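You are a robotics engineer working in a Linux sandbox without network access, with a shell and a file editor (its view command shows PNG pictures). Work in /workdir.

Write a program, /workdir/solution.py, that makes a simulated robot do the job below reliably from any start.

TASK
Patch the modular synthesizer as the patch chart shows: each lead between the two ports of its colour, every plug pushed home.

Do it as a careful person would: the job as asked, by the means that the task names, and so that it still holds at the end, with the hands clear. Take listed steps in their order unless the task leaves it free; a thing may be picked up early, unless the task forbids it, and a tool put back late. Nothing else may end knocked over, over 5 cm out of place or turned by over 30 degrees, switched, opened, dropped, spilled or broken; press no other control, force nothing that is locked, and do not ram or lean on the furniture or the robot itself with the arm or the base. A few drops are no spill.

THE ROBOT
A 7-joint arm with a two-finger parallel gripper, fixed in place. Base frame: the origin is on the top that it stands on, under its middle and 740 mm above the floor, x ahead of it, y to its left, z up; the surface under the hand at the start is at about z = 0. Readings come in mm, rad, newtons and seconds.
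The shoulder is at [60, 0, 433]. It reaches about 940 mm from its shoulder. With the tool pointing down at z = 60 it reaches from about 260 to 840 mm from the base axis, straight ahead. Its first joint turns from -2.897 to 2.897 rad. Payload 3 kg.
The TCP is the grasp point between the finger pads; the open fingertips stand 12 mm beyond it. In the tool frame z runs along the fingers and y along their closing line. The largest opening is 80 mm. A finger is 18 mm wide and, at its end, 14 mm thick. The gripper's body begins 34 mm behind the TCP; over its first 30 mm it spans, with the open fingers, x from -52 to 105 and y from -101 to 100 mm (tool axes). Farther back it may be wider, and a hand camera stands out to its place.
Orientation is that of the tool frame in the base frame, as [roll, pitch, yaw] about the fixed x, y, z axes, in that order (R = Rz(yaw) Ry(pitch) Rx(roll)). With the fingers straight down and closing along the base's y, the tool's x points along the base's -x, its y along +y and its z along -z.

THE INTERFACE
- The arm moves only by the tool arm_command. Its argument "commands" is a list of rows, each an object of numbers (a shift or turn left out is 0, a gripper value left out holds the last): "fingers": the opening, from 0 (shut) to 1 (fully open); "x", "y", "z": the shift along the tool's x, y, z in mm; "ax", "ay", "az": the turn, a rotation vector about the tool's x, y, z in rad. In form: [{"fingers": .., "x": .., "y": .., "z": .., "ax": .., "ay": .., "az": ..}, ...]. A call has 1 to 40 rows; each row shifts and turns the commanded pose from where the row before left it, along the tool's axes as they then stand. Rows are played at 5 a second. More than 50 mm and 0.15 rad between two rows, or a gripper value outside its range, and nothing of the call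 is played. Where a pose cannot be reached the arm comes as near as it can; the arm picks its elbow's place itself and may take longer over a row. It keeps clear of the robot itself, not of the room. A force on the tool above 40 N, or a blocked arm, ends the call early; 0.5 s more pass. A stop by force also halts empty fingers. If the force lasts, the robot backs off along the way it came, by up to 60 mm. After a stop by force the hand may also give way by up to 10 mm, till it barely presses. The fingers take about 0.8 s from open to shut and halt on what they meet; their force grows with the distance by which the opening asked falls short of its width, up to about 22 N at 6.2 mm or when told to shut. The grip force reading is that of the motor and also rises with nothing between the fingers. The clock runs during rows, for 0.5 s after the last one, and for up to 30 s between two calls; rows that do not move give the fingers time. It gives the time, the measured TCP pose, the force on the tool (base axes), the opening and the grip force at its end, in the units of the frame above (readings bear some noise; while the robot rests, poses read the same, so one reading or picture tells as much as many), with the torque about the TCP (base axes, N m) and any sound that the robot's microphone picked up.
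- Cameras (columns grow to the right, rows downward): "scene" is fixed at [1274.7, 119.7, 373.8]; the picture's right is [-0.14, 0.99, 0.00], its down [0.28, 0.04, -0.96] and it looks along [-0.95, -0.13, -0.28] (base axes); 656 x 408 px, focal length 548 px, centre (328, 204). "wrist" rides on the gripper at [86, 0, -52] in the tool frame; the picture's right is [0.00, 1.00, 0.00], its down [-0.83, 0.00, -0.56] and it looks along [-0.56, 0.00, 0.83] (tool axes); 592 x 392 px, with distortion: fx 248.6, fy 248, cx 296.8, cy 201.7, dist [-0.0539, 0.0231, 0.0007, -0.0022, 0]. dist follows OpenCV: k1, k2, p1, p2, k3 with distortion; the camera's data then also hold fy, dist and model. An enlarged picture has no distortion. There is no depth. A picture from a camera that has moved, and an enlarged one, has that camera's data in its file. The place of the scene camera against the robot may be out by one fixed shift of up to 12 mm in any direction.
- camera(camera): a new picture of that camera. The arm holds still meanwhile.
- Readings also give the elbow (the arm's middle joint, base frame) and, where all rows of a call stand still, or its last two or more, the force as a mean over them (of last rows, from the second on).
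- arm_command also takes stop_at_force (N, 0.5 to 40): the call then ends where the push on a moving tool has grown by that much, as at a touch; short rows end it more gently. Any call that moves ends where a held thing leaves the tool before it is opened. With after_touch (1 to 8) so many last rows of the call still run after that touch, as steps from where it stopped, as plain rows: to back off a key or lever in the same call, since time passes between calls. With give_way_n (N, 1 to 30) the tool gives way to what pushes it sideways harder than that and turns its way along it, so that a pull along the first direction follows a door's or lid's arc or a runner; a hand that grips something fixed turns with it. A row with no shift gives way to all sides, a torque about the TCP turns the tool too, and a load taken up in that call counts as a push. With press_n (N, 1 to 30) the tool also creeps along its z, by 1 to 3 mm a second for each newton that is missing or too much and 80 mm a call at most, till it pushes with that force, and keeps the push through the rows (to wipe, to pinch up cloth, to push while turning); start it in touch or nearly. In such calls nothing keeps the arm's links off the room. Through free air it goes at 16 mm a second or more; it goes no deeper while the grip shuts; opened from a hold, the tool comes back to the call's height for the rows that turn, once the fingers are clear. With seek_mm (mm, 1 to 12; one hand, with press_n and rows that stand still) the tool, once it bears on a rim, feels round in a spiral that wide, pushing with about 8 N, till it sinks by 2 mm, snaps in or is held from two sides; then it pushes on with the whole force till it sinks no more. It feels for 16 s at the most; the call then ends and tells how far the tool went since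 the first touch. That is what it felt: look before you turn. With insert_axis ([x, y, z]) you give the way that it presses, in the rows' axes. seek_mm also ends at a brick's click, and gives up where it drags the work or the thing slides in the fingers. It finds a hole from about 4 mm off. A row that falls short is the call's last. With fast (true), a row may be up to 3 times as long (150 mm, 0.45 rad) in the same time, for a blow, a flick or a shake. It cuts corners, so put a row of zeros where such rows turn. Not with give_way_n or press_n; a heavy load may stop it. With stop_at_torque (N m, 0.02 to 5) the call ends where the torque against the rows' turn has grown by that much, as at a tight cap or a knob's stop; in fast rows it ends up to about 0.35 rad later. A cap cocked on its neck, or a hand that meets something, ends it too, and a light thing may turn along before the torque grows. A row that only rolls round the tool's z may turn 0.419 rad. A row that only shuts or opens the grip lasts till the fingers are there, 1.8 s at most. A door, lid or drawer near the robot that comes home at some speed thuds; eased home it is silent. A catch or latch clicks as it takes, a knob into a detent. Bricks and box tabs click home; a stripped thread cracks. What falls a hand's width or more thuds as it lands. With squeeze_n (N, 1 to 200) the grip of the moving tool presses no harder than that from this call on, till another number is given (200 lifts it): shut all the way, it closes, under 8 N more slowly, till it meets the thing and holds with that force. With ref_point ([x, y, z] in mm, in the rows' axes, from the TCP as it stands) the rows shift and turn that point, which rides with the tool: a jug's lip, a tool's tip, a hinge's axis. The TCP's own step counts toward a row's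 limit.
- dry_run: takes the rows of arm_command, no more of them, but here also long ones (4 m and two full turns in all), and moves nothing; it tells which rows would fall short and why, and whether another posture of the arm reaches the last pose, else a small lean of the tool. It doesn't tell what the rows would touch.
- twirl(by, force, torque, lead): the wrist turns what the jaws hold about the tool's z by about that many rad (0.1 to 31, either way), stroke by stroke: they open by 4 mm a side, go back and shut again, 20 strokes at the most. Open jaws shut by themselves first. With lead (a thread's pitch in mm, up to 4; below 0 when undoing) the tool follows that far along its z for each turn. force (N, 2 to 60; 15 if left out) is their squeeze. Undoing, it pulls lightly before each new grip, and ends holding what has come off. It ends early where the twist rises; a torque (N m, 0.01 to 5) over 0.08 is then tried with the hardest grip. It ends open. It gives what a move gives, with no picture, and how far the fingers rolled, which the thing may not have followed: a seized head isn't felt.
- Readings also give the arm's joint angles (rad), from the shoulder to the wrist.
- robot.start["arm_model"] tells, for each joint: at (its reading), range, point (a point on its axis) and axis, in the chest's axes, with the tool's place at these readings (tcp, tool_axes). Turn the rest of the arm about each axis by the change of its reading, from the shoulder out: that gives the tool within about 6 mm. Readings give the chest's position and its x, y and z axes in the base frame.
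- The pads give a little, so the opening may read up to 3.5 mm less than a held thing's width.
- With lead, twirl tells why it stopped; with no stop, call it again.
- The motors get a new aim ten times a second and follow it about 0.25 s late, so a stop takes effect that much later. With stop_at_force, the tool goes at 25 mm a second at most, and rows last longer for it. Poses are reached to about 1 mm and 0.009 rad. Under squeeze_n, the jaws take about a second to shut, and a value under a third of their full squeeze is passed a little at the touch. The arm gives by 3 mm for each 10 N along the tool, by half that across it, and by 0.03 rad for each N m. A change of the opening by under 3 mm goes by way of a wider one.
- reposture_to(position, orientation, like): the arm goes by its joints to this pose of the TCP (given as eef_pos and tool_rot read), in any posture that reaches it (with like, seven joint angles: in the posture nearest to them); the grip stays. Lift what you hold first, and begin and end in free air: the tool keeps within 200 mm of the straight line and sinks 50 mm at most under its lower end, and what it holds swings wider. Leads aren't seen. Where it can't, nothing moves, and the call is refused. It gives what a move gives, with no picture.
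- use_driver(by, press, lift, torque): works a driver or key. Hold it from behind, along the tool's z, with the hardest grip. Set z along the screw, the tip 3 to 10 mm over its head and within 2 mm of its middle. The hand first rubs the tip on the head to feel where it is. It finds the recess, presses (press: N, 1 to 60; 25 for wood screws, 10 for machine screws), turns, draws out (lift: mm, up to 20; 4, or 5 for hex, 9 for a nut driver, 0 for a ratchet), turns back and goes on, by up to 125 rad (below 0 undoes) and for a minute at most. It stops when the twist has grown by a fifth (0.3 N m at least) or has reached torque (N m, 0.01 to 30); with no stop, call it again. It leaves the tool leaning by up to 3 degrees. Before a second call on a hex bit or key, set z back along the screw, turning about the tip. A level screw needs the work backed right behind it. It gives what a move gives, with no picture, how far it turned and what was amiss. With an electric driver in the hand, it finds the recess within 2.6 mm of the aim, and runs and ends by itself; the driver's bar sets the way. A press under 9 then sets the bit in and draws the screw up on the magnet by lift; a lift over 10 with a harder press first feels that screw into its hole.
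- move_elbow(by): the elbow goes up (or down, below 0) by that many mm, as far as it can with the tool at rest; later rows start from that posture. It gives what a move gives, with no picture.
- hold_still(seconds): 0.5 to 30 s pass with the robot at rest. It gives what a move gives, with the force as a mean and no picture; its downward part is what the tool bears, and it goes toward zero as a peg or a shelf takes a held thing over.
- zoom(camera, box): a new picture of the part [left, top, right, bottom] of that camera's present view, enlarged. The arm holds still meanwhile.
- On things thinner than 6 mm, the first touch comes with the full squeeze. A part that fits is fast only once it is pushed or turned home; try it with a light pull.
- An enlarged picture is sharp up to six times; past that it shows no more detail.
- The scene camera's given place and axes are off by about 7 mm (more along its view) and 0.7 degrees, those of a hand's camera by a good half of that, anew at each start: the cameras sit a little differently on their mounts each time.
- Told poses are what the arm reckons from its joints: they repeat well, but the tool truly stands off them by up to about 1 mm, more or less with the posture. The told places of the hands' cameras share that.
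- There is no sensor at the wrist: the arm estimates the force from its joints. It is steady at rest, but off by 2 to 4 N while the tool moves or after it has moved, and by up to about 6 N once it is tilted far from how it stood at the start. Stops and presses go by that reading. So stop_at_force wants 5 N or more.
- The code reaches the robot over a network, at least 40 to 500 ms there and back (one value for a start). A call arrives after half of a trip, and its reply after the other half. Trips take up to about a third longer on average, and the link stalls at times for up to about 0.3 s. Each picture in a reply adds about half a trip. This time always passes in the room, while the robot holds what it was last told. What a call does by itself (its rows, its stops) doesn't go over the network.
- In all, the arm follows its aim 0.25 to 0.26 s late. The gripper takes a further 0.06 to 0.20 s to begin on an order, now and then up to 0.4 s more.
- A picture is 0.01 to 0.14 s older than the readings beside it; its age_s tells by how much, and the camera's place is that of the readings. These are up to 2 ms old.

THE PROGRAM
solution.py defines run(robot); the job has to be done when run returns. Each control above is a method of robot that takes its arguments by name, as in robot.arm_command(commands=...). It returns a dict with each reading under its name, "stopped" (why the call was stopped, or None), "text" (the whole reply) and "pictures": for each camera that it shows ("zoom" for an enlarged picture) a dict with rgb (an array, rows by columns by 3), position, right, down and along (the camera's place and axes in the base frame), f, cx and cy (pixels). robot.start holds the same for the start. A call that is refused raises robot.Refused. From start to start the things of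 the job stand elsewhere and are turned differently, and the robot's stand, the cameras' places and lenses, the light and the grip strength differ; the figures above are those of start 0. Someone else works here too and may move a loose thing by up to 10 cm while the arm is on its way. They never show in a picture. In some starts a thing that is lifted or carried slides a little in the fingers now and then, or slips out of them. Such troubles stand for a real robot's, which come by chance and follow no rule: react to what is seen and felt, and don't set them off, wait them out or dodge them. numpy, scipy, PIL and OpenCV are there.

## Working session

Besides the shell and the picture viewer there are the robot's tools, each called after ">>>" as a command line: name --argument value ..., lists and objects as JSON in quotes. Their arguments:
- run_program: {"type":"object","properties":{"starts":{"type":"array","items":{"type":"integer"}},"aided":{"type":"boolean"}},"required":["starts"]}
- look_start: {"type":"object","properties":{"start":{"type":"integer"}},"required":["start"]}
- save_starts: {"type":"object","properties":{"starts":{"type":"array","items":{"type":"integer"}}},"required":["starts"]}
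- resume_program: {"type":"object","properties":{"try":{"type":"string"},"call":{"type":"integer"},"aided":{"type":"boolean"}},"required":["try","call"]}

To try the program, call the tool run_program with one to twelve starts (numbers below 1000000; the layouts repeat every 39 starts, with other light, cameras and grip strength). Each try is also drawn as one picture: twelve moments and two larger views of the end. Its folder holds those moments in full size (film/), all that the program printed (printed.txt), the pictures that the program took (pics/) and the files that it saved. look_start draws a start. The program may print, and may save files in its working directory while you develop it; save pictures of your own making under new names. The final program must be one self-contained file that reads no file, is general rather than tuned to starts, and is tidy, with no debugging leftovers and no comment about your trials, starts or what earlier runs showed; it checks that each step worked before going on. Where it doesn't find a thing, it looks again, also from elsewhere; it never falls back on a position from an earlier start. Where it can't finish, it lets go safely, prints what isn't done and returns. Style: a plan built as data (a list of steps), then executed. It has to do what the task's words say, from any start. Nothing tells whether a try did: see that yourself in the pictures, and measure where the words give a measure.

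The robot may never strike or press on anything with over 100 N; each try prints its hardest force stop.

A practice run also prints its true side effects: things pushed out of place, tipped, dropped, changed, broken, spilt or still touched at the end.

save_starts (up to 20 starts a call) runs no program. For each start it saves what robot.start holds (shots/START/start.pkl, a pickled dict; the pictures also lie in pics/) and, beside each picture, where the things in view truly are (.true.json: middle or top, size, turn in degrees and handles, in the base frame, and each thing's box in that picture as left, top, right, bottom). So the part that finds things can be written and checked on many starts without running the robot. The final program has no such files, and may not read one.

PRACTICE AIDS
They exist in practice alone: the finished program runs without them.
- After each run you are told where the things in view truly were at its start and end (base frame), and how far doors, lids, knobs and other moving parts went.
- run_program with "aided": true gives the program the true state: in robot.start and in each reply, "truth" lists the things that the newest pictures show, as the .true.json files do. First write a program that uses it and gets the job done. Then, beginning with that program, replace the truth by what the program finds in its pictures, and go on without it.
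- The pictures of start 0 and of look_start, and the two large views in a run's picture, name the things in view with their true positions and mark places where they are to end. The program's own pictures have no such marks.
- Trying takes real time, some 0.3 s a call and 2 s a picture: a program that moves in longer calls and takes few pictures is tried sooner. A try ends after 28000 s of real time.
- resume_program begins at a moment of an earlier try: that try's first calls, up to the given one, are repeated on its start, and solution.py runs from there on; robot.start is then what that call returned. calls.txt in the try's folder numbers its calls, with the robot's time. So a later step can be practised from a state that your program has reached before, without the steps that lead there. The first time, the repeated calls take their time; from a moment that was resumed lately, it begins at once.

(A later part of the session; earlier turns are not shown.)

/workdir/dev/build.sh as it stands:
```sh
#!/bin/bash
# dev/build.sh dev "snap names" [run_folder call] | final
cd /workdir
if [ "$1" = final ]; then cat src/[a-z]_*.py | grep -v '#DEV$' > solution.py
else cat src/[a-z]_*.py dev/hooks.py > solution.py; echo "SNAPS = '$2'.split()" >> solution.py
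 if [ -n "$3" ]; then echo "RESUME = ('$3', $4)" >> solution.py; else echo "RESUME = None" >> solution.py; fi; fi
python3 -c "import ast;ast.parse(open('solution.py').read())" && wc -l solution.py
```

```bash
cd /workdir && sed -n 291,570p src/f_job.py
```

```text
        arm.fingers(BARREL_RADIUS * 2 + 7)
        arm.move(hand_over(nominal, jack + UP * (max(rise, 3) - TIP_LENGTH), route.side), step=8)
        arm.fingers(0)
        self.check_hold(colour)
        arm.press_down(22, 1)

    def push_home(self, colour, port, silhouettes):
        """Take hold of a plug that stands in its jack, from the side with the most room, and push it."""
        arm, room = self.arm, self.room(but=colour)
        plug = Plug(self.jack(port) + UP * max(self.standing[port], 0), -UP)
        grips = [grip for grip in grips_for(plug, self.cables[colour], room, []) if np.isfinite(grip.cost)]
        for grip in sorted(grips, key=lambda grip: grip.cost + 5 * likeness(grip, self.failed[port]))[:25]:
            cost, descent = cheapest(ways_in(grip.hand, room))
            if np.isfinite(cost) and arm.prepare(descent, [], room):
                trace("push_home", "slant %.0f" % np.degrees(np.arctan2(grip.held.axis[0], grip.held.axis[2])), "lean %.0f" % np.degrees(wrapped(azimuth(-grip.hand.axes[:, 2]) - self.backwards)), grip.cost, cost)  #DEV
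                self.failed[port].append(Route(grip, level(azimuth(-grip.hand.axes[:, 2])), descent, [], [], []))
                self.pick(colour, grip, descent, silhouettes)
                self.pushes[port] += 1
                return arm.press_down(22, 1)
        raise Setback(f"the {colour} plug stands where it can't be reached")

    def swing_over(self, path, rest, room):
        """Go to the path's hub with a lead hanging from the fingers; higher up, if the robot finds no way for it."""
        arm, higher = self.arm, HUB_HEIGHT + 80
        if arm.prepare(path, rest, room):
            return True
        if np.isfinite(arm.strain([arm.pose.at_height(higher)], room)):
            arm.move(arm.pose.at_height(higher))
        return arm.prepare([path[0].at_height(higher)] + path, rest, room)

    def put_back(self, route, room, carried):
        """Take a plug that is still in the fingers back to where it lay; a free lead goes back above the others."""
        arm = self.arm
        arm.fingers(0)
        if arm.opening < 2:
            return
        if carried and route.lift:
            arm.skim([pose.at_height(ABOVE_LEADS + 20) for pose in (arm.pose, *arm.back_from_here(route.carry[1:]))])
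            arm.move(route.carry[0], step=25)
        elif carried:
            arm.skim(arm.back_from_here(route.carry))
        way_down = [route.grip.hand.shifted(UP * 4)] + (route.lift or route.carry[:1])
        if route.lift and arm.pose.at[2] > ABOVE_LEADS + 30 and not self.swing_over(route.lift[::-1], [], room):
            raise Setback("the way back is out of reach")
        way_down = arm.back_from_here(way_down)
        if len(way_down) > 2:
            arm.move(*way_down[:-2], step=25)
        arm.feel(*way_down[-2:], force=10)

    def set_down(self, room):
        """Lower what the fingers hold to the mat, wherever the arm can do that as it stands."""
        cost, way = cheapest((cost + self.arm.strain(way, room), way) for cost, way in ways_down(self.arm.pose, room))
        trace("set_down", cost)  #DEV
        if np.isfinite(cost):
            self.arm.feel(*way, force=7)

    def bring(self, colour, jack, route, room):
        """Carry the gripped plug to the jack and insert it, or else put it back."""
        arm, carried = self.arm, False
        try:
            if route.lift:
                arm.move(*route.lift, step=30)
                if not self.swing_over(route.carry + route.leaving[:1], route.leaving[1:], room):
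                    raise Setback("the way to the jack is out of reach")
            carried = True
            arm.move(*route.carry[:-3], step=20)
            snapshot(self, "carry")  #DEV
            arm.skim(route.carry[-3:])
            self.insert(colour, jack, route, room)
        except Setback:
            trace("TROUBLE", sys.exc_info()[1])  #DEV
            snapshot(self, "setback")  #DEV
            try:
                self.put_back(route, room, carried)
            except Setback:
                self.set_down(room)
            raise

    def clear_jack(self, colour, port):
        """Move other leads off the jack, backwards and forwards by turns; every third time, let them be."""
        jack = self.jack(port)
        for other, cable in self.cables.items():
            if other != colour and (distances(cable, [jack + UP * 3, jack + UP * 10]).min(1) < 9).sum() > 1:
                self.clearings[port] += 1
                phase = self.clearings[port] % 3
                if phase and self.move_off(other, jack, backwards=phase == 1 + port.row):
                    raise Setback(f"the {other} lead lay over the jack")

    def fetch(self, colour, port, plugs, silhouettes):
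        """Plan a route for one of the loose plugs and follow it into the jack; with no route, lay the lead anew."""
        arm, jack = self.arm, self.jack(port)
        (partner,), room, cable = set(self.patch[colour]) - {port}, self.room(but=colour), self.cables[colour]
        grips = [grip for plug in plugs
                 for grip in grips_for(plug, cable, room, [other for other in plugs if other is not plug])]
        grips = [grip for grip in grips if grip.cost < 16 + 6 * self.shifts[colour] and self.fumbles[colour] < 2]
        planner = Planner(arm.linkage, room, jack, self.jack(partner), partner in self.filled, self.failed[port])
        route = planner.best_route(grips)
        if route is None:
            self.fumbles[colour] = 0
            self.shifts[colour] += 1
            self.lay_anew(colour, plugs)
            raise Setback(f"no {colour} plug lay where it could be taken")
        self.failed[port].append(route)
        path = route.descent if route.lift else route.descent + route.carry + route.leaving[:1]
        if not arm.prepare(path, route.lift or route.leaving[1:], room):
            raise Setback("the way to the plug is out of reach")
        self.fumbles[colour] += 1
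        self.pick(colour, route.grip, route.descent, silhouettes)
        self.fumbles[colour] = self.pushes[port] = 0
        self.bring(colour, jack, route, room)
        if route.lift:
            self.whereabouts[colour] = jack + unit((route.carry[2].at - route.side * 55 - jack) * [1, 1, 0]) * 150

    def plug_in(self, colour, port):
        """Get a plug of that lead home in the port, whether it lies loose or already stands in the jack."""
        arm, known, self.inspected = self.arm, set(self.filled), False
        plugs, silhouettes = self.search(colour, port)
        if port in self.filled:
            return
        if known - set(self.filled):
            raise Setback("a plug has come out again")
        snaps = arm.snaps
        if self.stands_in(port):
            self.push_home(colour, port, silhouettes)
        else:
            self.clear_jack(colour, port)
            self.fetch(colour, port, plugs, silhouettes)
        if arm.snaps == snaps:
            self.standing[port] = 2
            raise Setback(f"the {colour} plug went in without a snap")
        arm.lean_down(2, 2, 0, 0, -4)  # the snap may come just short of the stop
        self.filled[port], self.standing[port] = arm.pops, np.inf
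        self.failed[port].pop()
        snapshot(self, "in")  #DEV
        self.withdraw()
        snapshot(self, "done")  #DEV

    def move_off(self, colour, jack, backwards):
        """Take a patched lead backwards or forwards, and lay any other anew; tells whether the hand got to it."""
        cable, tops = self.cables[colour], self.tops(colour)
        if len(tops) < 2:
            return self.lay_anew(colour, [])
        x, y, _ = self.panel.local(np.mean(tops, axis=0))
        wish = self.panel.place([x, y + 70, 110] if backwards else [x, -100, 20])
        return self.shift(colour, cable, jack, [(top, lengths_along(cable, top)) for top in tops], wish)

    def lay_anew(self, colour, plugs):
        """Take a lead by its free end to a clear place on the mat; tells whether the hand got to it."""
        cable, end, tops = self.cables[colour], self.loose_end(colour), self.tops(colour)
        tethers = [(top, lengths_along(cable, top)) for top in tops]
        if plugs:
            plug = plugs[self.shifts[colour] % len(plugs)]
            spine = plug.front - np.outer(np.arange(-4, BODY_LENGTH + 12, 4), plug.axis)
            cable, end = np.vstack([spine[3:], cable[distances(cable, spine).min(1) > 8]]), middle_of(plug)
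            slack = CABLE_LENGTH + BODY_LENGTH - BARREL_LENGTH / 2 - lengths_along(cable, end)
            tethers = [(top, slack) for top in tops]
        return self.shift(colour, cable, end, tethers, clear_place(self.room(but=colour), *tops or [end]))

    def shift(self, colour, cable, spot, tethers, wish):
        """Pinch the cable near the spot, but not where that has just failed, and move it towards `wish`."""
        arm, room = self.arm, self.room(but=colour)
        for descent, path in shifts_for(cable, spot, tethers, wish, room, self.misses[colour]):
            if arm.prepare(descent, path + [eased(path[-1].at_height(ABOVE_LEADS))], room):
                trace("shift", colour, self.panel.local(descent[-1].at), self.panel.local(path[-1].at), "swing %.1f" % swing_between(descent[-1], path[-1]))  #DEV
                arm.move(*descent[1:-1], opening=OPENING)
                arm.feel(before(descent[-1], 28), descent[-1].shifted(-UP), force=8, step=10)
                arm.fingers(0)
                trace("pinch", arm.opening)  #DEV
                snapshot(self, "pinch")  #DEV
                self.misses[colour].append(descent[-1].at)
                if arm.opening > 1:
                    arm.feel(*path, force=7)
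                    self.whereabouts[colour], self.misses[colour] = arm.pose.at, []
                return True
        self.misses[colour] = []
        return False

    def shed_cable(self, attempt, start, room):
        """Give a cable that has caught on the fingers some slack, and step aside from it: each time another way."""
        arm = self.arm
        pull = arm.pose.at - start.at
        slack = arm.pose.shifted(-pull * min(25 / (np.linalg.norm(pull) + 1e-6), 1))
        away, across = level(azimuth(-slack.axes[:, 2])), slack.axes[:, 1]
        steps = [slack.shifted(by) for by in (UP * 45, away * 45, across * 25 + UP * 15, UP * 15 - across * 25)]
        steps = [step for step in steps if np.isfinite(room.crowding_along([slack, step]))] or [slack]
        arm.feel(slack, steps[attempt % len(steps)], force=8)

    def withdraw(self):
        """Let go and rise to a hub. A light pull would drag the synthesizer, so the hand feels its way out."""
        arm, room = self.arm, self.room()
        arm.fingers(OPENING - 5)
        for attempt in range(8):
            start = arm.pose
            if self.chart is None or start.at[2] > HUB_HEIGHT - 20:
                return
            cost, way = cheapest((cost + arm.strain(way, room), way) for cost, way in ways_out(start, room))
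            trace("  withdraw", attempt, cost)  #DEV
            hub = way[-1] if np.isfinite(cost) else hub_for(start)
            way = way if np.isfinite(cost) else [before(start, 20), before(start, 20).shifted(UP * 50)]
            with contextlib.suppress(Setback):
                if start.at[2] >= ABOVE_LEADS - 5 and arm.prepare([hub, hub], [], room):
                    return
                if not arm.feel(*way[:3], force=max(6, 2 * attempt - 2)):
                    snapshot(self, "snag")  #DEV
                    self.shed_cable(attempt, start, room)
                elif np.isfinite(cost):
                    arm.move(hub, step=35)

    def inspect(self):
        """Look at every port from the front and from above. A plug still in doubt at a second look is pushed again."""
        doubted = [port for port, pops in self.filled.items() if pops < 0]
        self.take_stock(self.look_at_panel(PLUG_VIEWS, (25 if doubted else 0, 0, 0)))
        for port in [port for port, pops in self.filled.items() if pops < self.arm.pops]:
            self.filled[port] = -1
            if port in doubted:
                del self.filled[port]
                self.standing[port] = 0
        self.inspected = min(self.filled.values(), default=0) >= 0

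    def is_done(self, step):
        if step.action == "plug_in":
            return step.arguments[1] in self.filled
        return self.inspected if step.action == "inspect" else bool(self.patch)


def build_plan(job):
    """A step for each plug: from right to left along the back row, so that no lead blocks a jack behind it.

    Of two jacks in the front row the one farther from the robot comes first, as the hand has to lean out beside it.
    """
    def rank(port):
        return port.row, port.column if port.row == BACK else np.linalg.norm(job.jack(port))

    plan = []
    for colour in sorted(job.patch, key=lambda colour: max(port[::-1] for port in job.patch[colour]), reverse=True):
        plan += [Step("plug_in", (colour, port)) for port in sorted(job.patch[colour], key=rank, reverse=True)]
    return plan + [Step("inspect", ())]


def execute(job, plan, rounds):
    """Go on with the plan's first step that isn't done, or has come undone; gives the steps left undone.

    A step that has failed TRIES_PER_ROUND times waits for the next round, as the other steps may make room for it.
    """
    tries = Counter()
    while steps := [step for step in plan if not job.is_done(step) and tries[step] < rounds * TRIES_PER_ROUND]:
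        if job.arm.state["clock"] > TIME_LIMIT:
            break
        step = min(steps, key=lambda step: tries[step] // TRIES_PER_ROUND)
        tries[step] += 1
        try:
            checkpoint(job, step)  #DEV
            getattr(job, step.action)(*step.arguments)
        except (Setback, job.arm.robot.Refused, ValueError) as setback:  # the last: a fit had too little to go by
            if not isinstance(setback, Setback): trace(traceback.format_exc())  #DEV
            trace("SETBACK", setback)  #DEV
            snapshot(job, "setback")  #DEV
            print(f"{step.action}: {setback}")
            job.withdraw()
    return [step for step in plan if not job.is_done(step)]


def run(robot):
    """Survey the bench, then build the plan from the chart and carry it out."""
    job = Job(robot)
    if execute(job, [Step("survey", ())], 1):
        print("Not done: no lead is patched, as the synthesizer or its chart couldn't be made out.")
        return
    left = execute(job, build_plan(job), 3)
    for step in left:
        print("Not done:", step.action, *step.arguments)
    if not left:
        print("All the leads are patched.")
```

```bash
cd /workdir && cat dev/mock.py | head -70; cat dev/t34.py; cat dev/t38.py; cat dev/replay.py; cat dev/hooks.py; ls runs
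```

```text
"""offline mock: kinematics + planning only. usage: mock.py starts..."""
exec(open('/workdir/dev/offline.py').read())
VERB=os.environ.get('V')
def trace(*a):
    if a[0]=='  refused': return
    if a[0] in ('route','SETBACK','     try') or VERB: print('   ',*[round(float(x),2) if isinstance(x,(float,np.floating)) else x for x in a])
def snapshot(*a): pass
def checkpoint(*a): pass
PATCH=dict(red=((0,0),(1,0)),orange=((4,1),(5,0)),yellow=((1,1),(3,0)),green=((0,1),(2,0)),blue=((2,1),(4,0)),purple=((3,1),(5,1)))
U=dict(yellow=-220,blue=-132,purple=-44,red=44,green=132,orange=220)
class Fake:
    class Refused(Exception): pass
    def __init__(s,st): s.start=st; s.L=Linkage(st); s.q=np.array([st['joint angles']]); s.t=0; s.n=0; s.w=80; s.worst=9
    def state(s):
        at,ax,_,_=s.L.forward(s.q); return dict(eef_pos=at[0],tool_rot=Rotation.from_matrix(ax[0]).as_euler('xyz'),stopped=None,text='',clock=s.t,gripper_width=9.6,ft_force=[0,0,0],**{'joint angles':s.q[0]})
    def arm_command(s,commands,**o):
        at,ax,_,_=s.L.forward(s.q); p=Pose(at[0],ax[0])
        if 'press_n' in o: p=p.shifted(-UP*16.5); s.t+=4
        for r in commands:
            p=p@Pose(np.array([r.get(k,0) for k in 'xyz']),turn([r.get(k,0) for k in ('ax','ay','az')]))
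            for _ in range(2): s.q=s.L.towards(s.q,p)[0]
            s.worst=min(s.worst,s.L.margins(s.q)[0]); s.t+=.2; s.check()
        s.t+=.8; st=s.state(); st['text']='heard: snap' if 'press_n' in o else ''; return st
    def check(s):
        _,_,p,d=s.L.forward(s.q); B=s.L.BALLS; balls=B[:,:4]@p[:,[2,3,5,6]]+B[:,4:6]@d[:,[3,5]]; s.shelf=min(getattr(s,'shelf',999),(box_distance(s.panel.local(balls[0]),SHELF_LOW,SHELF_HIGH)-B[:,6]).min())
    def reposture_to(s,position,orientation,like):
        pl=s.L.forward(np.linspace(s.q[0],like,31))[0]; stray=np.linalg.norm(pl-np.linspace(pl[0],pl[-1],31),axis=1).max()
        if stray>110: print(' refused %.0f'%stray,end=''); raise s.Refused()
        s.q=np.array([like]); s.n+=1; s.t+=5; return s.state()
def bez(P,n=45):
    t=np.linspace(0,1,n)[:,None]; return (1-t)**3*P[0]+3*t*(1-t)**2*P[1]+3*t*t*(1-t)*P[2]+t**3*P[3]
def mock(start,rng):
    st=pickle.load(open('/workdir/shots/%d/start.pkl'%start,'rb')); o,F=layout(start); panel=Pose(o,F); r=Fake(st); r.panel=panel; job=Job(r)
    job.arm.look=lambda:None
    r.check(); print('shelf at start %.0f'%r.shelf); job.arm.move(job.arm.pose.at_height(350)); job.bench=job.panel=panel
    n0=len(job.look_from([job.arm.looking(panel.place([0,-40,330]),azimuth(o)+np.pi)]))
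    n1=len(job.look_at_panel(CHART_VIEWS))
    n2=len(job.look_at_panel(JACK_VIEWS))
    print('survey views',n0,n1,n2,'shelf %.0f'%r.shelf); r.shelf=999
    n=F@unit([rng.uniform(-.09,.03),-.86,.5]); job.chart=Pose(panel.place([rng.uniform(45,80),rng.uniform(242,251),160]),axes_from(n,np.cross(UP,n)))
    job.patch={c:tuple(Port(*p) for p in v) for c,v in PATCH.items()}
    job.whereabouts={c:panel.place([u,-140,-42]) for c,u in U.items()}
    loose={}; shapes={}
    def note_cables(views):
        for c,u in U.items():
            a=job.anchors(c)
            if (c,len(a)) not in shapes:
                if not a:
                    loose[c]=[Plug(panel.place([u+d,-74,-40.5]),F[:,1]) for d in (-22,22)]
                    shapes[c,0]=panel.place(bez(np.array([[u-22,-76,-42],[u-28,-275,-44],[u+28,-275,-44],[u+22,-76,-42]]),60))
                elif len(a)==1:
                    tr=turn(UP*rng.uniform(-.25,.25))@unit((job.whereabouts[c]-a[0])*[1,1,0]); at=a[0]+tr*rng.uniform(125,175); inc=np.radians(rng.uniform(22,42))
                    l=panel.local(at); at[2]=(57 if abs(l[0])<179 and -41<l[1]<83 else 11)+1.5; ax=turn(UP*rng.uniform(-.5,.5))@tr*np.cos(inc)-UP*np.sin(inc)
                    loose[c]=[Plug(at-ax*14,ax)]; shapes[c,1]=bez(np.array([at-ax*14,at-ax*130,a[0]+UP*190+np.cross(UP,tr)*rng.uniform(-70,70),a[0]]))
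                else:
                    f=F[:,1]*rng.uniform(-50,70); shapes[c,2]=bez(np.array([a[0],a[0]+UP*150+f,a[1]+UP*150+f,a[1]]))
            job.cables[c]=shapes[c,len(a)]
        if len(views)<3: print('views',len(views))
        return {c:[c] for c in U}
    job.take_stock=note_cables; job.measure=lambda c,h,l,p:h
    def pick(colour,grip,descent,s): job.arm.move(*descent[1:])
    job.pick=pick
    def shift(c,spot,**k): raise Setback('shift '+c)
    job.lay_anew=shift; job.move_off=shift
    global find_plugs
    find_plugs=lambda s,w:loose[s[0]]
    for step in build_plan(job):
        t=time.time(); r.worst=9; t0=r.t
        if step.arguments: print('%-6s %d%s'%(step.arguments[0],step.arguments[1][0],'FB'[step.arguments[1][1]]),end='')
        try: getattr(job,step.action)(*step.arguments)
"""lay_anew on the saved bad lays"""
exec(open('/workdir/dev/replay.py').read())
def trace(*a): pass
bad=pickle.load(open('/workdir/dev/bad.pkl','rb'))
for (run,call),b in bad.items():
    if sys.argv[1:] and '%s:%d'%(run,call) not in sys.argv[1:]: continue
    job=load(run,call); arm=job.arm; L=arm.linkage; job.cables=b['cables']; job.panel=Pose(*b['panel']); plugs=[Plug(*p) for p in b['plugs']]; n=[0]; t=time.time()
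    print(run,call,b['colour'],b['port'],*[job.panel.local(middle_of(p)).round() for p in plugs],end=' ')
    room=job.room(but=b['colour']); port=Port(int(b['port'][0]),'FB'.index(b['port'][1])); (partner,)=set(job.patch[b['colour']])-{port}
    grips=[g for p in plugs for g in grips_for(p,job.cables[b['colour']],room,[o for o in plugs if o is not p]) if g.cost<16]
    if grips: print('ROUTE' if Planner(L,room,job.jack(port),job.jack(partner),partner in job.filled,[]).best_route(grips) else 'noroute','t %.0f'%(time.time()-t),end=' ')
    def prep(first,rest,room):
        path=first+rest; P0=L.postures(first[-1]); P=L.follow(P0,first[::-1])[-1] if len(P0) else P0; c=L.strain(L.follow(P,path),room) if len(P0) else np.array([np.inf]); n[0]+=1
        if np.isfinite(c).any():
            print('->',*[job.panel.local(p.at).round() for p in (first[-1],rest[-2])],'z',(first[-1].axes[:,2]@job.panel.axes).round(1),'sw %.1f'%swing_between(first[-1],rest[-2]),np.sort(c)[:1].round(1),'cr %.1f'%room.crowding_along(first),'n',n[0],'t %.0f'%(time.time()-t),end=''); raise Setback
        return False
    arm.prepare=prep
    with contextlib.suppress(Setback): job.lay_anew(b['colour'],plugs)
    print(flush=True)
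exec(open('/workdir/dev/replay.py').read())
import re
def trace(*a):
    if a[0]=='adjust': out.append(a[1])
for f in sorted(glob.glob('/workdir/runs/0[23][0-9]*/log.txt')):
    run=f.split('/')[3]
    if run<'029' or run[:3] in('030','033'): continue
    ps=[p for p in sorted(glob.glob('/workdir/runs/%s/pics/*_wrist.png'%run))][1:9]
    views=[View(pic(p)) for p in ps]; out=[]
    panel=match_panel(views[0])[1]; o,F=layout(int(run.split('start')[1])%39)
    try:
        a=align_jacks(views[4:],panel); c=np.zeros(6); p=a
        for reach in (14,8,4): p,c=adjust_panel(views,p,c,reach)
        print(run,panel.local(a.at)[:2],out[0],out[2],(p.at-o).round(1),c[:3].round(1))
    except Setback as e: print(run,'FAIL',e,out)
exec(open('/workdir/dev/offline.py').read())
_h=open('/workdir/dev/hooks.py').read(); exec(_h[_h.index('def _plain'):_h.index('def checkpoint')])
class Dummy:
    class Refused(Exception): pass
def load(run,call):
    r=Dummy(); r.start=pickle.load(open('/workdir/runs/%s/start.pkl'%run,'rb')); sv=pickle.load(open('/workdir/runs/%s/state%04d.pkl'%(run,call),'rb'))
    job=Job(r); vars(job).update(_rich(sv['job'])); job.arm.correction=sv['correction']; job.arm.state=sv['state']; return job
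def views_of(job,run,nums): return [View(pic(glob.glob('/workdir/runs/%s/pics/%03d_*.png'%(run,n))[0]),job.arm.correction) for n in nums]
def states(run): return sorted(int(f[-8:-4]) for f in glob.glob('/workdir/runs/%s/state*.pkl'%run))
# ---- development hooks
import time, traceback, pickle, os, sys
np.set_printoptions(precision=2, suppress=True, linewidth=200)
LIMIT, MOST, AFTER = 1900, 8, 1
_lines = []; _count = [0]; _t0 = time.time(); _calls = [0]
def trace(*a):
    _lines.append(" ".join(str(round(float(x), 3) if isinstance(x, (float, np.floating)) else x) for x in a).replace("array", "").replace("np.float64", ""))
    open("log.txt", "w").write("\n".join(_lines) + "\n")
def snapshot(job, name):
    if name not in SNAPS or job.panel is None: return
    r = job.arm.robot; pic = r.start["pictures"]["scene"]; P = job.panel.place([0, -50, 20]); d = P - pic["position"]; H, W = pic["rgb"].shape[:2]
    z = d @ pic["along"]; u = pic["cx"] + pic["f"] * (d @ pic["right"]) / z; v = pic["cy"] + pic["f"] * (d @ pic["down"]) / z
    w = min(W, 520 * pic["f"] / z); h = w * H / W; u = np.clip(u, w / 2, W - w / 2); v = np.clip(v, h / 2, H - h / 2)
    im = r.zoom(camera="scene", box=[float(x) for x in (u - w / 2, v - h / 2, u + w / 2, v + h / 2)])["pictures"]["zoom"]["rgb"]
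    _count[0] += 1; cv2.imwrite("s%02d_%s.png" % (_count[0], name), im[:, :, ::-1]); trace("snap", _count[0], name)
def _plain(x):
    if isinstance(x, dict): return {_plain(k): _plain(v) for k, v in x.items()}
    if isinstance(x, (Pose, Plug, Port)): return (type(x).__name__, tuple(x))
    if isinstance(x, (list, tuple)): return type(x)(_plain(v) for v in x)
    return x
def _rich(x):
    if isinstance(x, dict): return {_rich(k): _rich(v) for k, v in x.items()}
    if isinstance(x, tuple) and len(x) == 2 and isinstance(x[0], str) and x[0] in ("Pose", "Plug", "Port"): return globals()[x[0]](*x[1])
    if isinstance(x, (list, tuple)): return type(x)(_rich(v) for v in x)
    return x
_steps = []; _resumed = []
def checkpoint(job, step):
    _steps.append(step)
    if _resumed and len(set(_steps)) > AFTER: raise RuntimeError("resumed step is over")
    if job.arm.state["clock"] > LIMIT or _steps.count(step) > MOST: raise RuntimeError("dev limit")
    trace("STEP", step.action, *[a if isinstance(a, str) else "%d%s" % (a[0], "FB"[a[1]]) if isinstance(a, Port) else a for a in step.arguments], job.arm.state["clock"], "call", _calls[0])
    state = {k: v for k, v in vars(job).items() if k not in ("arm", "failed", "fumbles", "clearings", "shifts", "pushes", "misses")}
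    pickle.dump(dict(job=_plain(state), correction=job.arm.correction, state={k: v for k, v in job.arm.state.items() if k != "pictures"}), open("state%04d.pkl" % _calls[0], "wb"))
class Counting:
    def __init__(self, robot, start): self._r, self.start, self.Refused = robot, start, robot.Refused
    def __getattr__(self, name):
        def call(**k):
            try: reply = getattr(self._r, name)(**k)
            finally: _calls[0] += 1
            if "heard" in reply["text"] and "press_n" not in k: trace("HEARD", [l for l in reply["text"].split("\n") if "heard" in l])
            return reply
        return call
_run, _Job = run, Job
def run(robot):
    global Job
    try:
        if robot.start["clock"] > 5:
            import glob; _resumed.append(1)
            def near(f):
                s = pickle.load(open(f, "rb"))["state"]; return abs(s["clock"] - robot.start["clock"]) + np.abs(np.subtract(s["joint angles"], robot.start["joint angles"])).sum() * 50
            best = min((f for f in glob.glob("/workdir/runs/0[3-9]*/state*.pkl") if os.path.abspath(os.path.dirname(f)) != os.getcwd()), key=near); trace("resumed from", best, near(best))
            folder, call = best.split("/")[3], int(best[-8:-4]); saved = pickle.load(open("/workdir/runs/%s/state%04d.pkl" % (folder, call), "rb")); _calls[0] = call
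            start = pickle.load(open("/workdir/runs/%s/start.pkl" % folder, "rb"))
            def Job(r):
                job = _Job(r); vars(job).update(_rich(saved["job"])); job.arm.correction = saved["correction"]; job.arm.state = saved["state"]
                return job
        else: start = robot.start
        pickle.dump(dict(start), open("start.pkl", "wb"))
        _run(Counting(robot, start))
    except Exception: trace(traceback.format_exc())
    trace("real time", time.time() - _t0)
002_start1
004_start0
005_start0
006_start0
007_start0
008_start0
008_start39
009_start0
010_start0
012_start0
012_start117
012_start156
012_start195
012_start234
012_start273
012_start312
012_start351
012_start39
012_start390
012_start429
012_start78
013_start10
013_start117
013_start156
013_start195
013_start39
013_start78
013_start8
014_start0
014_start10
014_start13
014_start6
015_start0
015_start10
015_start13
015_start6
016_start0
016_start10
016_start13
016_start6
017_start10
018_start0
018_start10
018_start13
018_start2
018_start4
018_start6
019_start13
019_start2
020_start13
021_start13
022_start12
022_start3
022_start33
022_start5
022_start7
022_start9
023_start33
024_start11
024_start12
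024_start20
024_start28
024_start33
024_start38
025_start14
025_start15
025_start16
025_start19
025_start21
025_start50
025_start51
025_start77
026_start19
027_start19
028_start19
029_start41
029_start43
029_start44
029_start45
029_start48
029_start49
029_start52
029_start58
029_start66
029_start89
030_start89
031_start126
031_start127
031_start128
031_start40
031_start82
031_start87
031_start88
031_start97
032_start121
032_start136
032_start165
032_start166
032_start167
032_start17
032_start18
032_start204
032_start205
032_start22
032_start23
033_start87
034_start160
034_start175
034_start199
034_start206
034_start24
034_start243
034_start244
034_start25
034_start26
034_start29
034_start30
034_start31
035_start199
035_start214
035_start238
035_start244
035_start245
035_start282
035_start283
035_start32
035_start34
035_start35
035_start36
035_start37
```

```bash
cd /workdir && (time timeout 400 python3 dev/mock.py 0) 2>&1 | tail -30
```

```text
== start 0
shelf at start 127
survey views 1 3 4 shelf 106
purple 5B    route slant 43 skew 0 lean -50 cost 4.8 grip 1.8 n 209 via [ -38. -145.   74.] [ -8. -29.  28.]
purple 3B    route slant 54 skew 0 lean 150 cost 3.9 grip 0.8 n 237 via [-43. -74.  50.] [-15. -26.  28.]
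orange 4B    route slant 40 skew 0 lean 40 cost 9.1 grip 3.0 n 144 via [ -88. -156.   74.] [-15. -26.  28.]
orange 5F    route slant -84 skew 0 lean -180 cost 5.5 grip 3.9 n 182 via [  0. -85.  50.] [  0. -30.  28.]
blue   2B    route slant 40 skew 0 lean 40 cost 4.9 grip 3.0 n 100 via [ -35. -163.   74.] [ -6. -29.  28.]
blue   4F    route slant -84 skew -0 lean -180 cost 3.3 grip 2.0 n 197 via [  0. -85.  50.] [  0. -30.  28.]
yellow 1B    route slant 40 skew 0 lean 40 cost 4.7 grip 3.0 n 102 via [ -35. -163.   74.] [ -6. -29.  28.]
yellow 3F    route slant -84 skew 0 lean -180 cost 3.1 grip 2.0 n 120 via [  0. -85.  50.] [  0. -30.  28.]
green  0B    route slant 43 skew 0 lean 30 cost 3.7 grip 1.8 n 75 via [ -28. -157.   74.] [ -5. -30.  28.]
green  2F    route slant -84 skew 0 lean -180 cost 3.2 grip 2.0 n 133 via [  0. -85.  50.] [  0. -30.  28.]
red    0F    route slant 43 skew 0 lean 90 cost 5.1 grip 1.8 n 142 via [  48. -178.   74.] [  8. -29.  28.]
red    1F    route slant -84 skew -0 lean -180 cost 3.5 grip 2.0 n 77 via [  0. -85.  50.] [  0. -30.  28.]
sim time 560 repostures 16 shelf gap 35

real	1m16.409s
user	1m16.458s
sys	0m0.060s
```

```bash
cd /workdir && (timeout 200 python3 dev/t38.py 2>&1 | head -8); dev/build.sh dev "done setback snag pinch"
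```

```text
029_start41 [-2. -0.] [10, 7, 7, 12, 12, 12, 12] [10, 6, 6, 12, 12, 12, 12] [ 0.9 -0.6 -1. ] [-1.6 -0.4  4.7]
029_start43 [ 4. -8.] [8, 7, 6, 12, 12, 12, 12] [8, 7, 6, 12, 12, 12, 12] [-1.2  0.4  0.4] [ -4.4   2.3 -11.4]
029_start44 [2. 6.] [10, 7, 7, 12, 12, 12, 12] [10, 7, 7, 12, 12, 12, 12] [ 0.2  0.7 -0.3] [-5.2  1.6  2.9]
029_start45 [-8. -2.] [10, 6, 7, 12, 12, 12, 12] [10, 6, 7, 12, 12, 12, 12] [ 0.5  0.1 -0.5] [ 0.8  3.1 -3.1]
029_start48 [-2. -8.] [10, 6, 6, 12, 12, 12, 12] [10, 6, 7, 12, 12, 12, 12] [ 0.1 -1.3 -0.6] [-1.  -2.4 -0.2]
029_start49 [ 2. -6.] [10, 7, 6, 12, 12, 12, 12] [10, 6, 6, 12, 12, 12, 12] [ 0.5  1.1 -0.9] [-2.8 -1.7  2.1]
029_start52 [4. 6.] [10, 7, 7, 12, 12, 12, 12] [10, 7, 6, 12, 12, 12, 12] [ 0.9 -0.1 -0. ] [-3.5  0.1  8.6]
029_start58 [-6. -0.] [10, 6, 7, 12, 12, 12, 12] [10, 7, 7, 12, 12, 12, 12] [ 0.7 -0.   0.2] [ 0.  -1.2  1.2]
2034 solution.py
```

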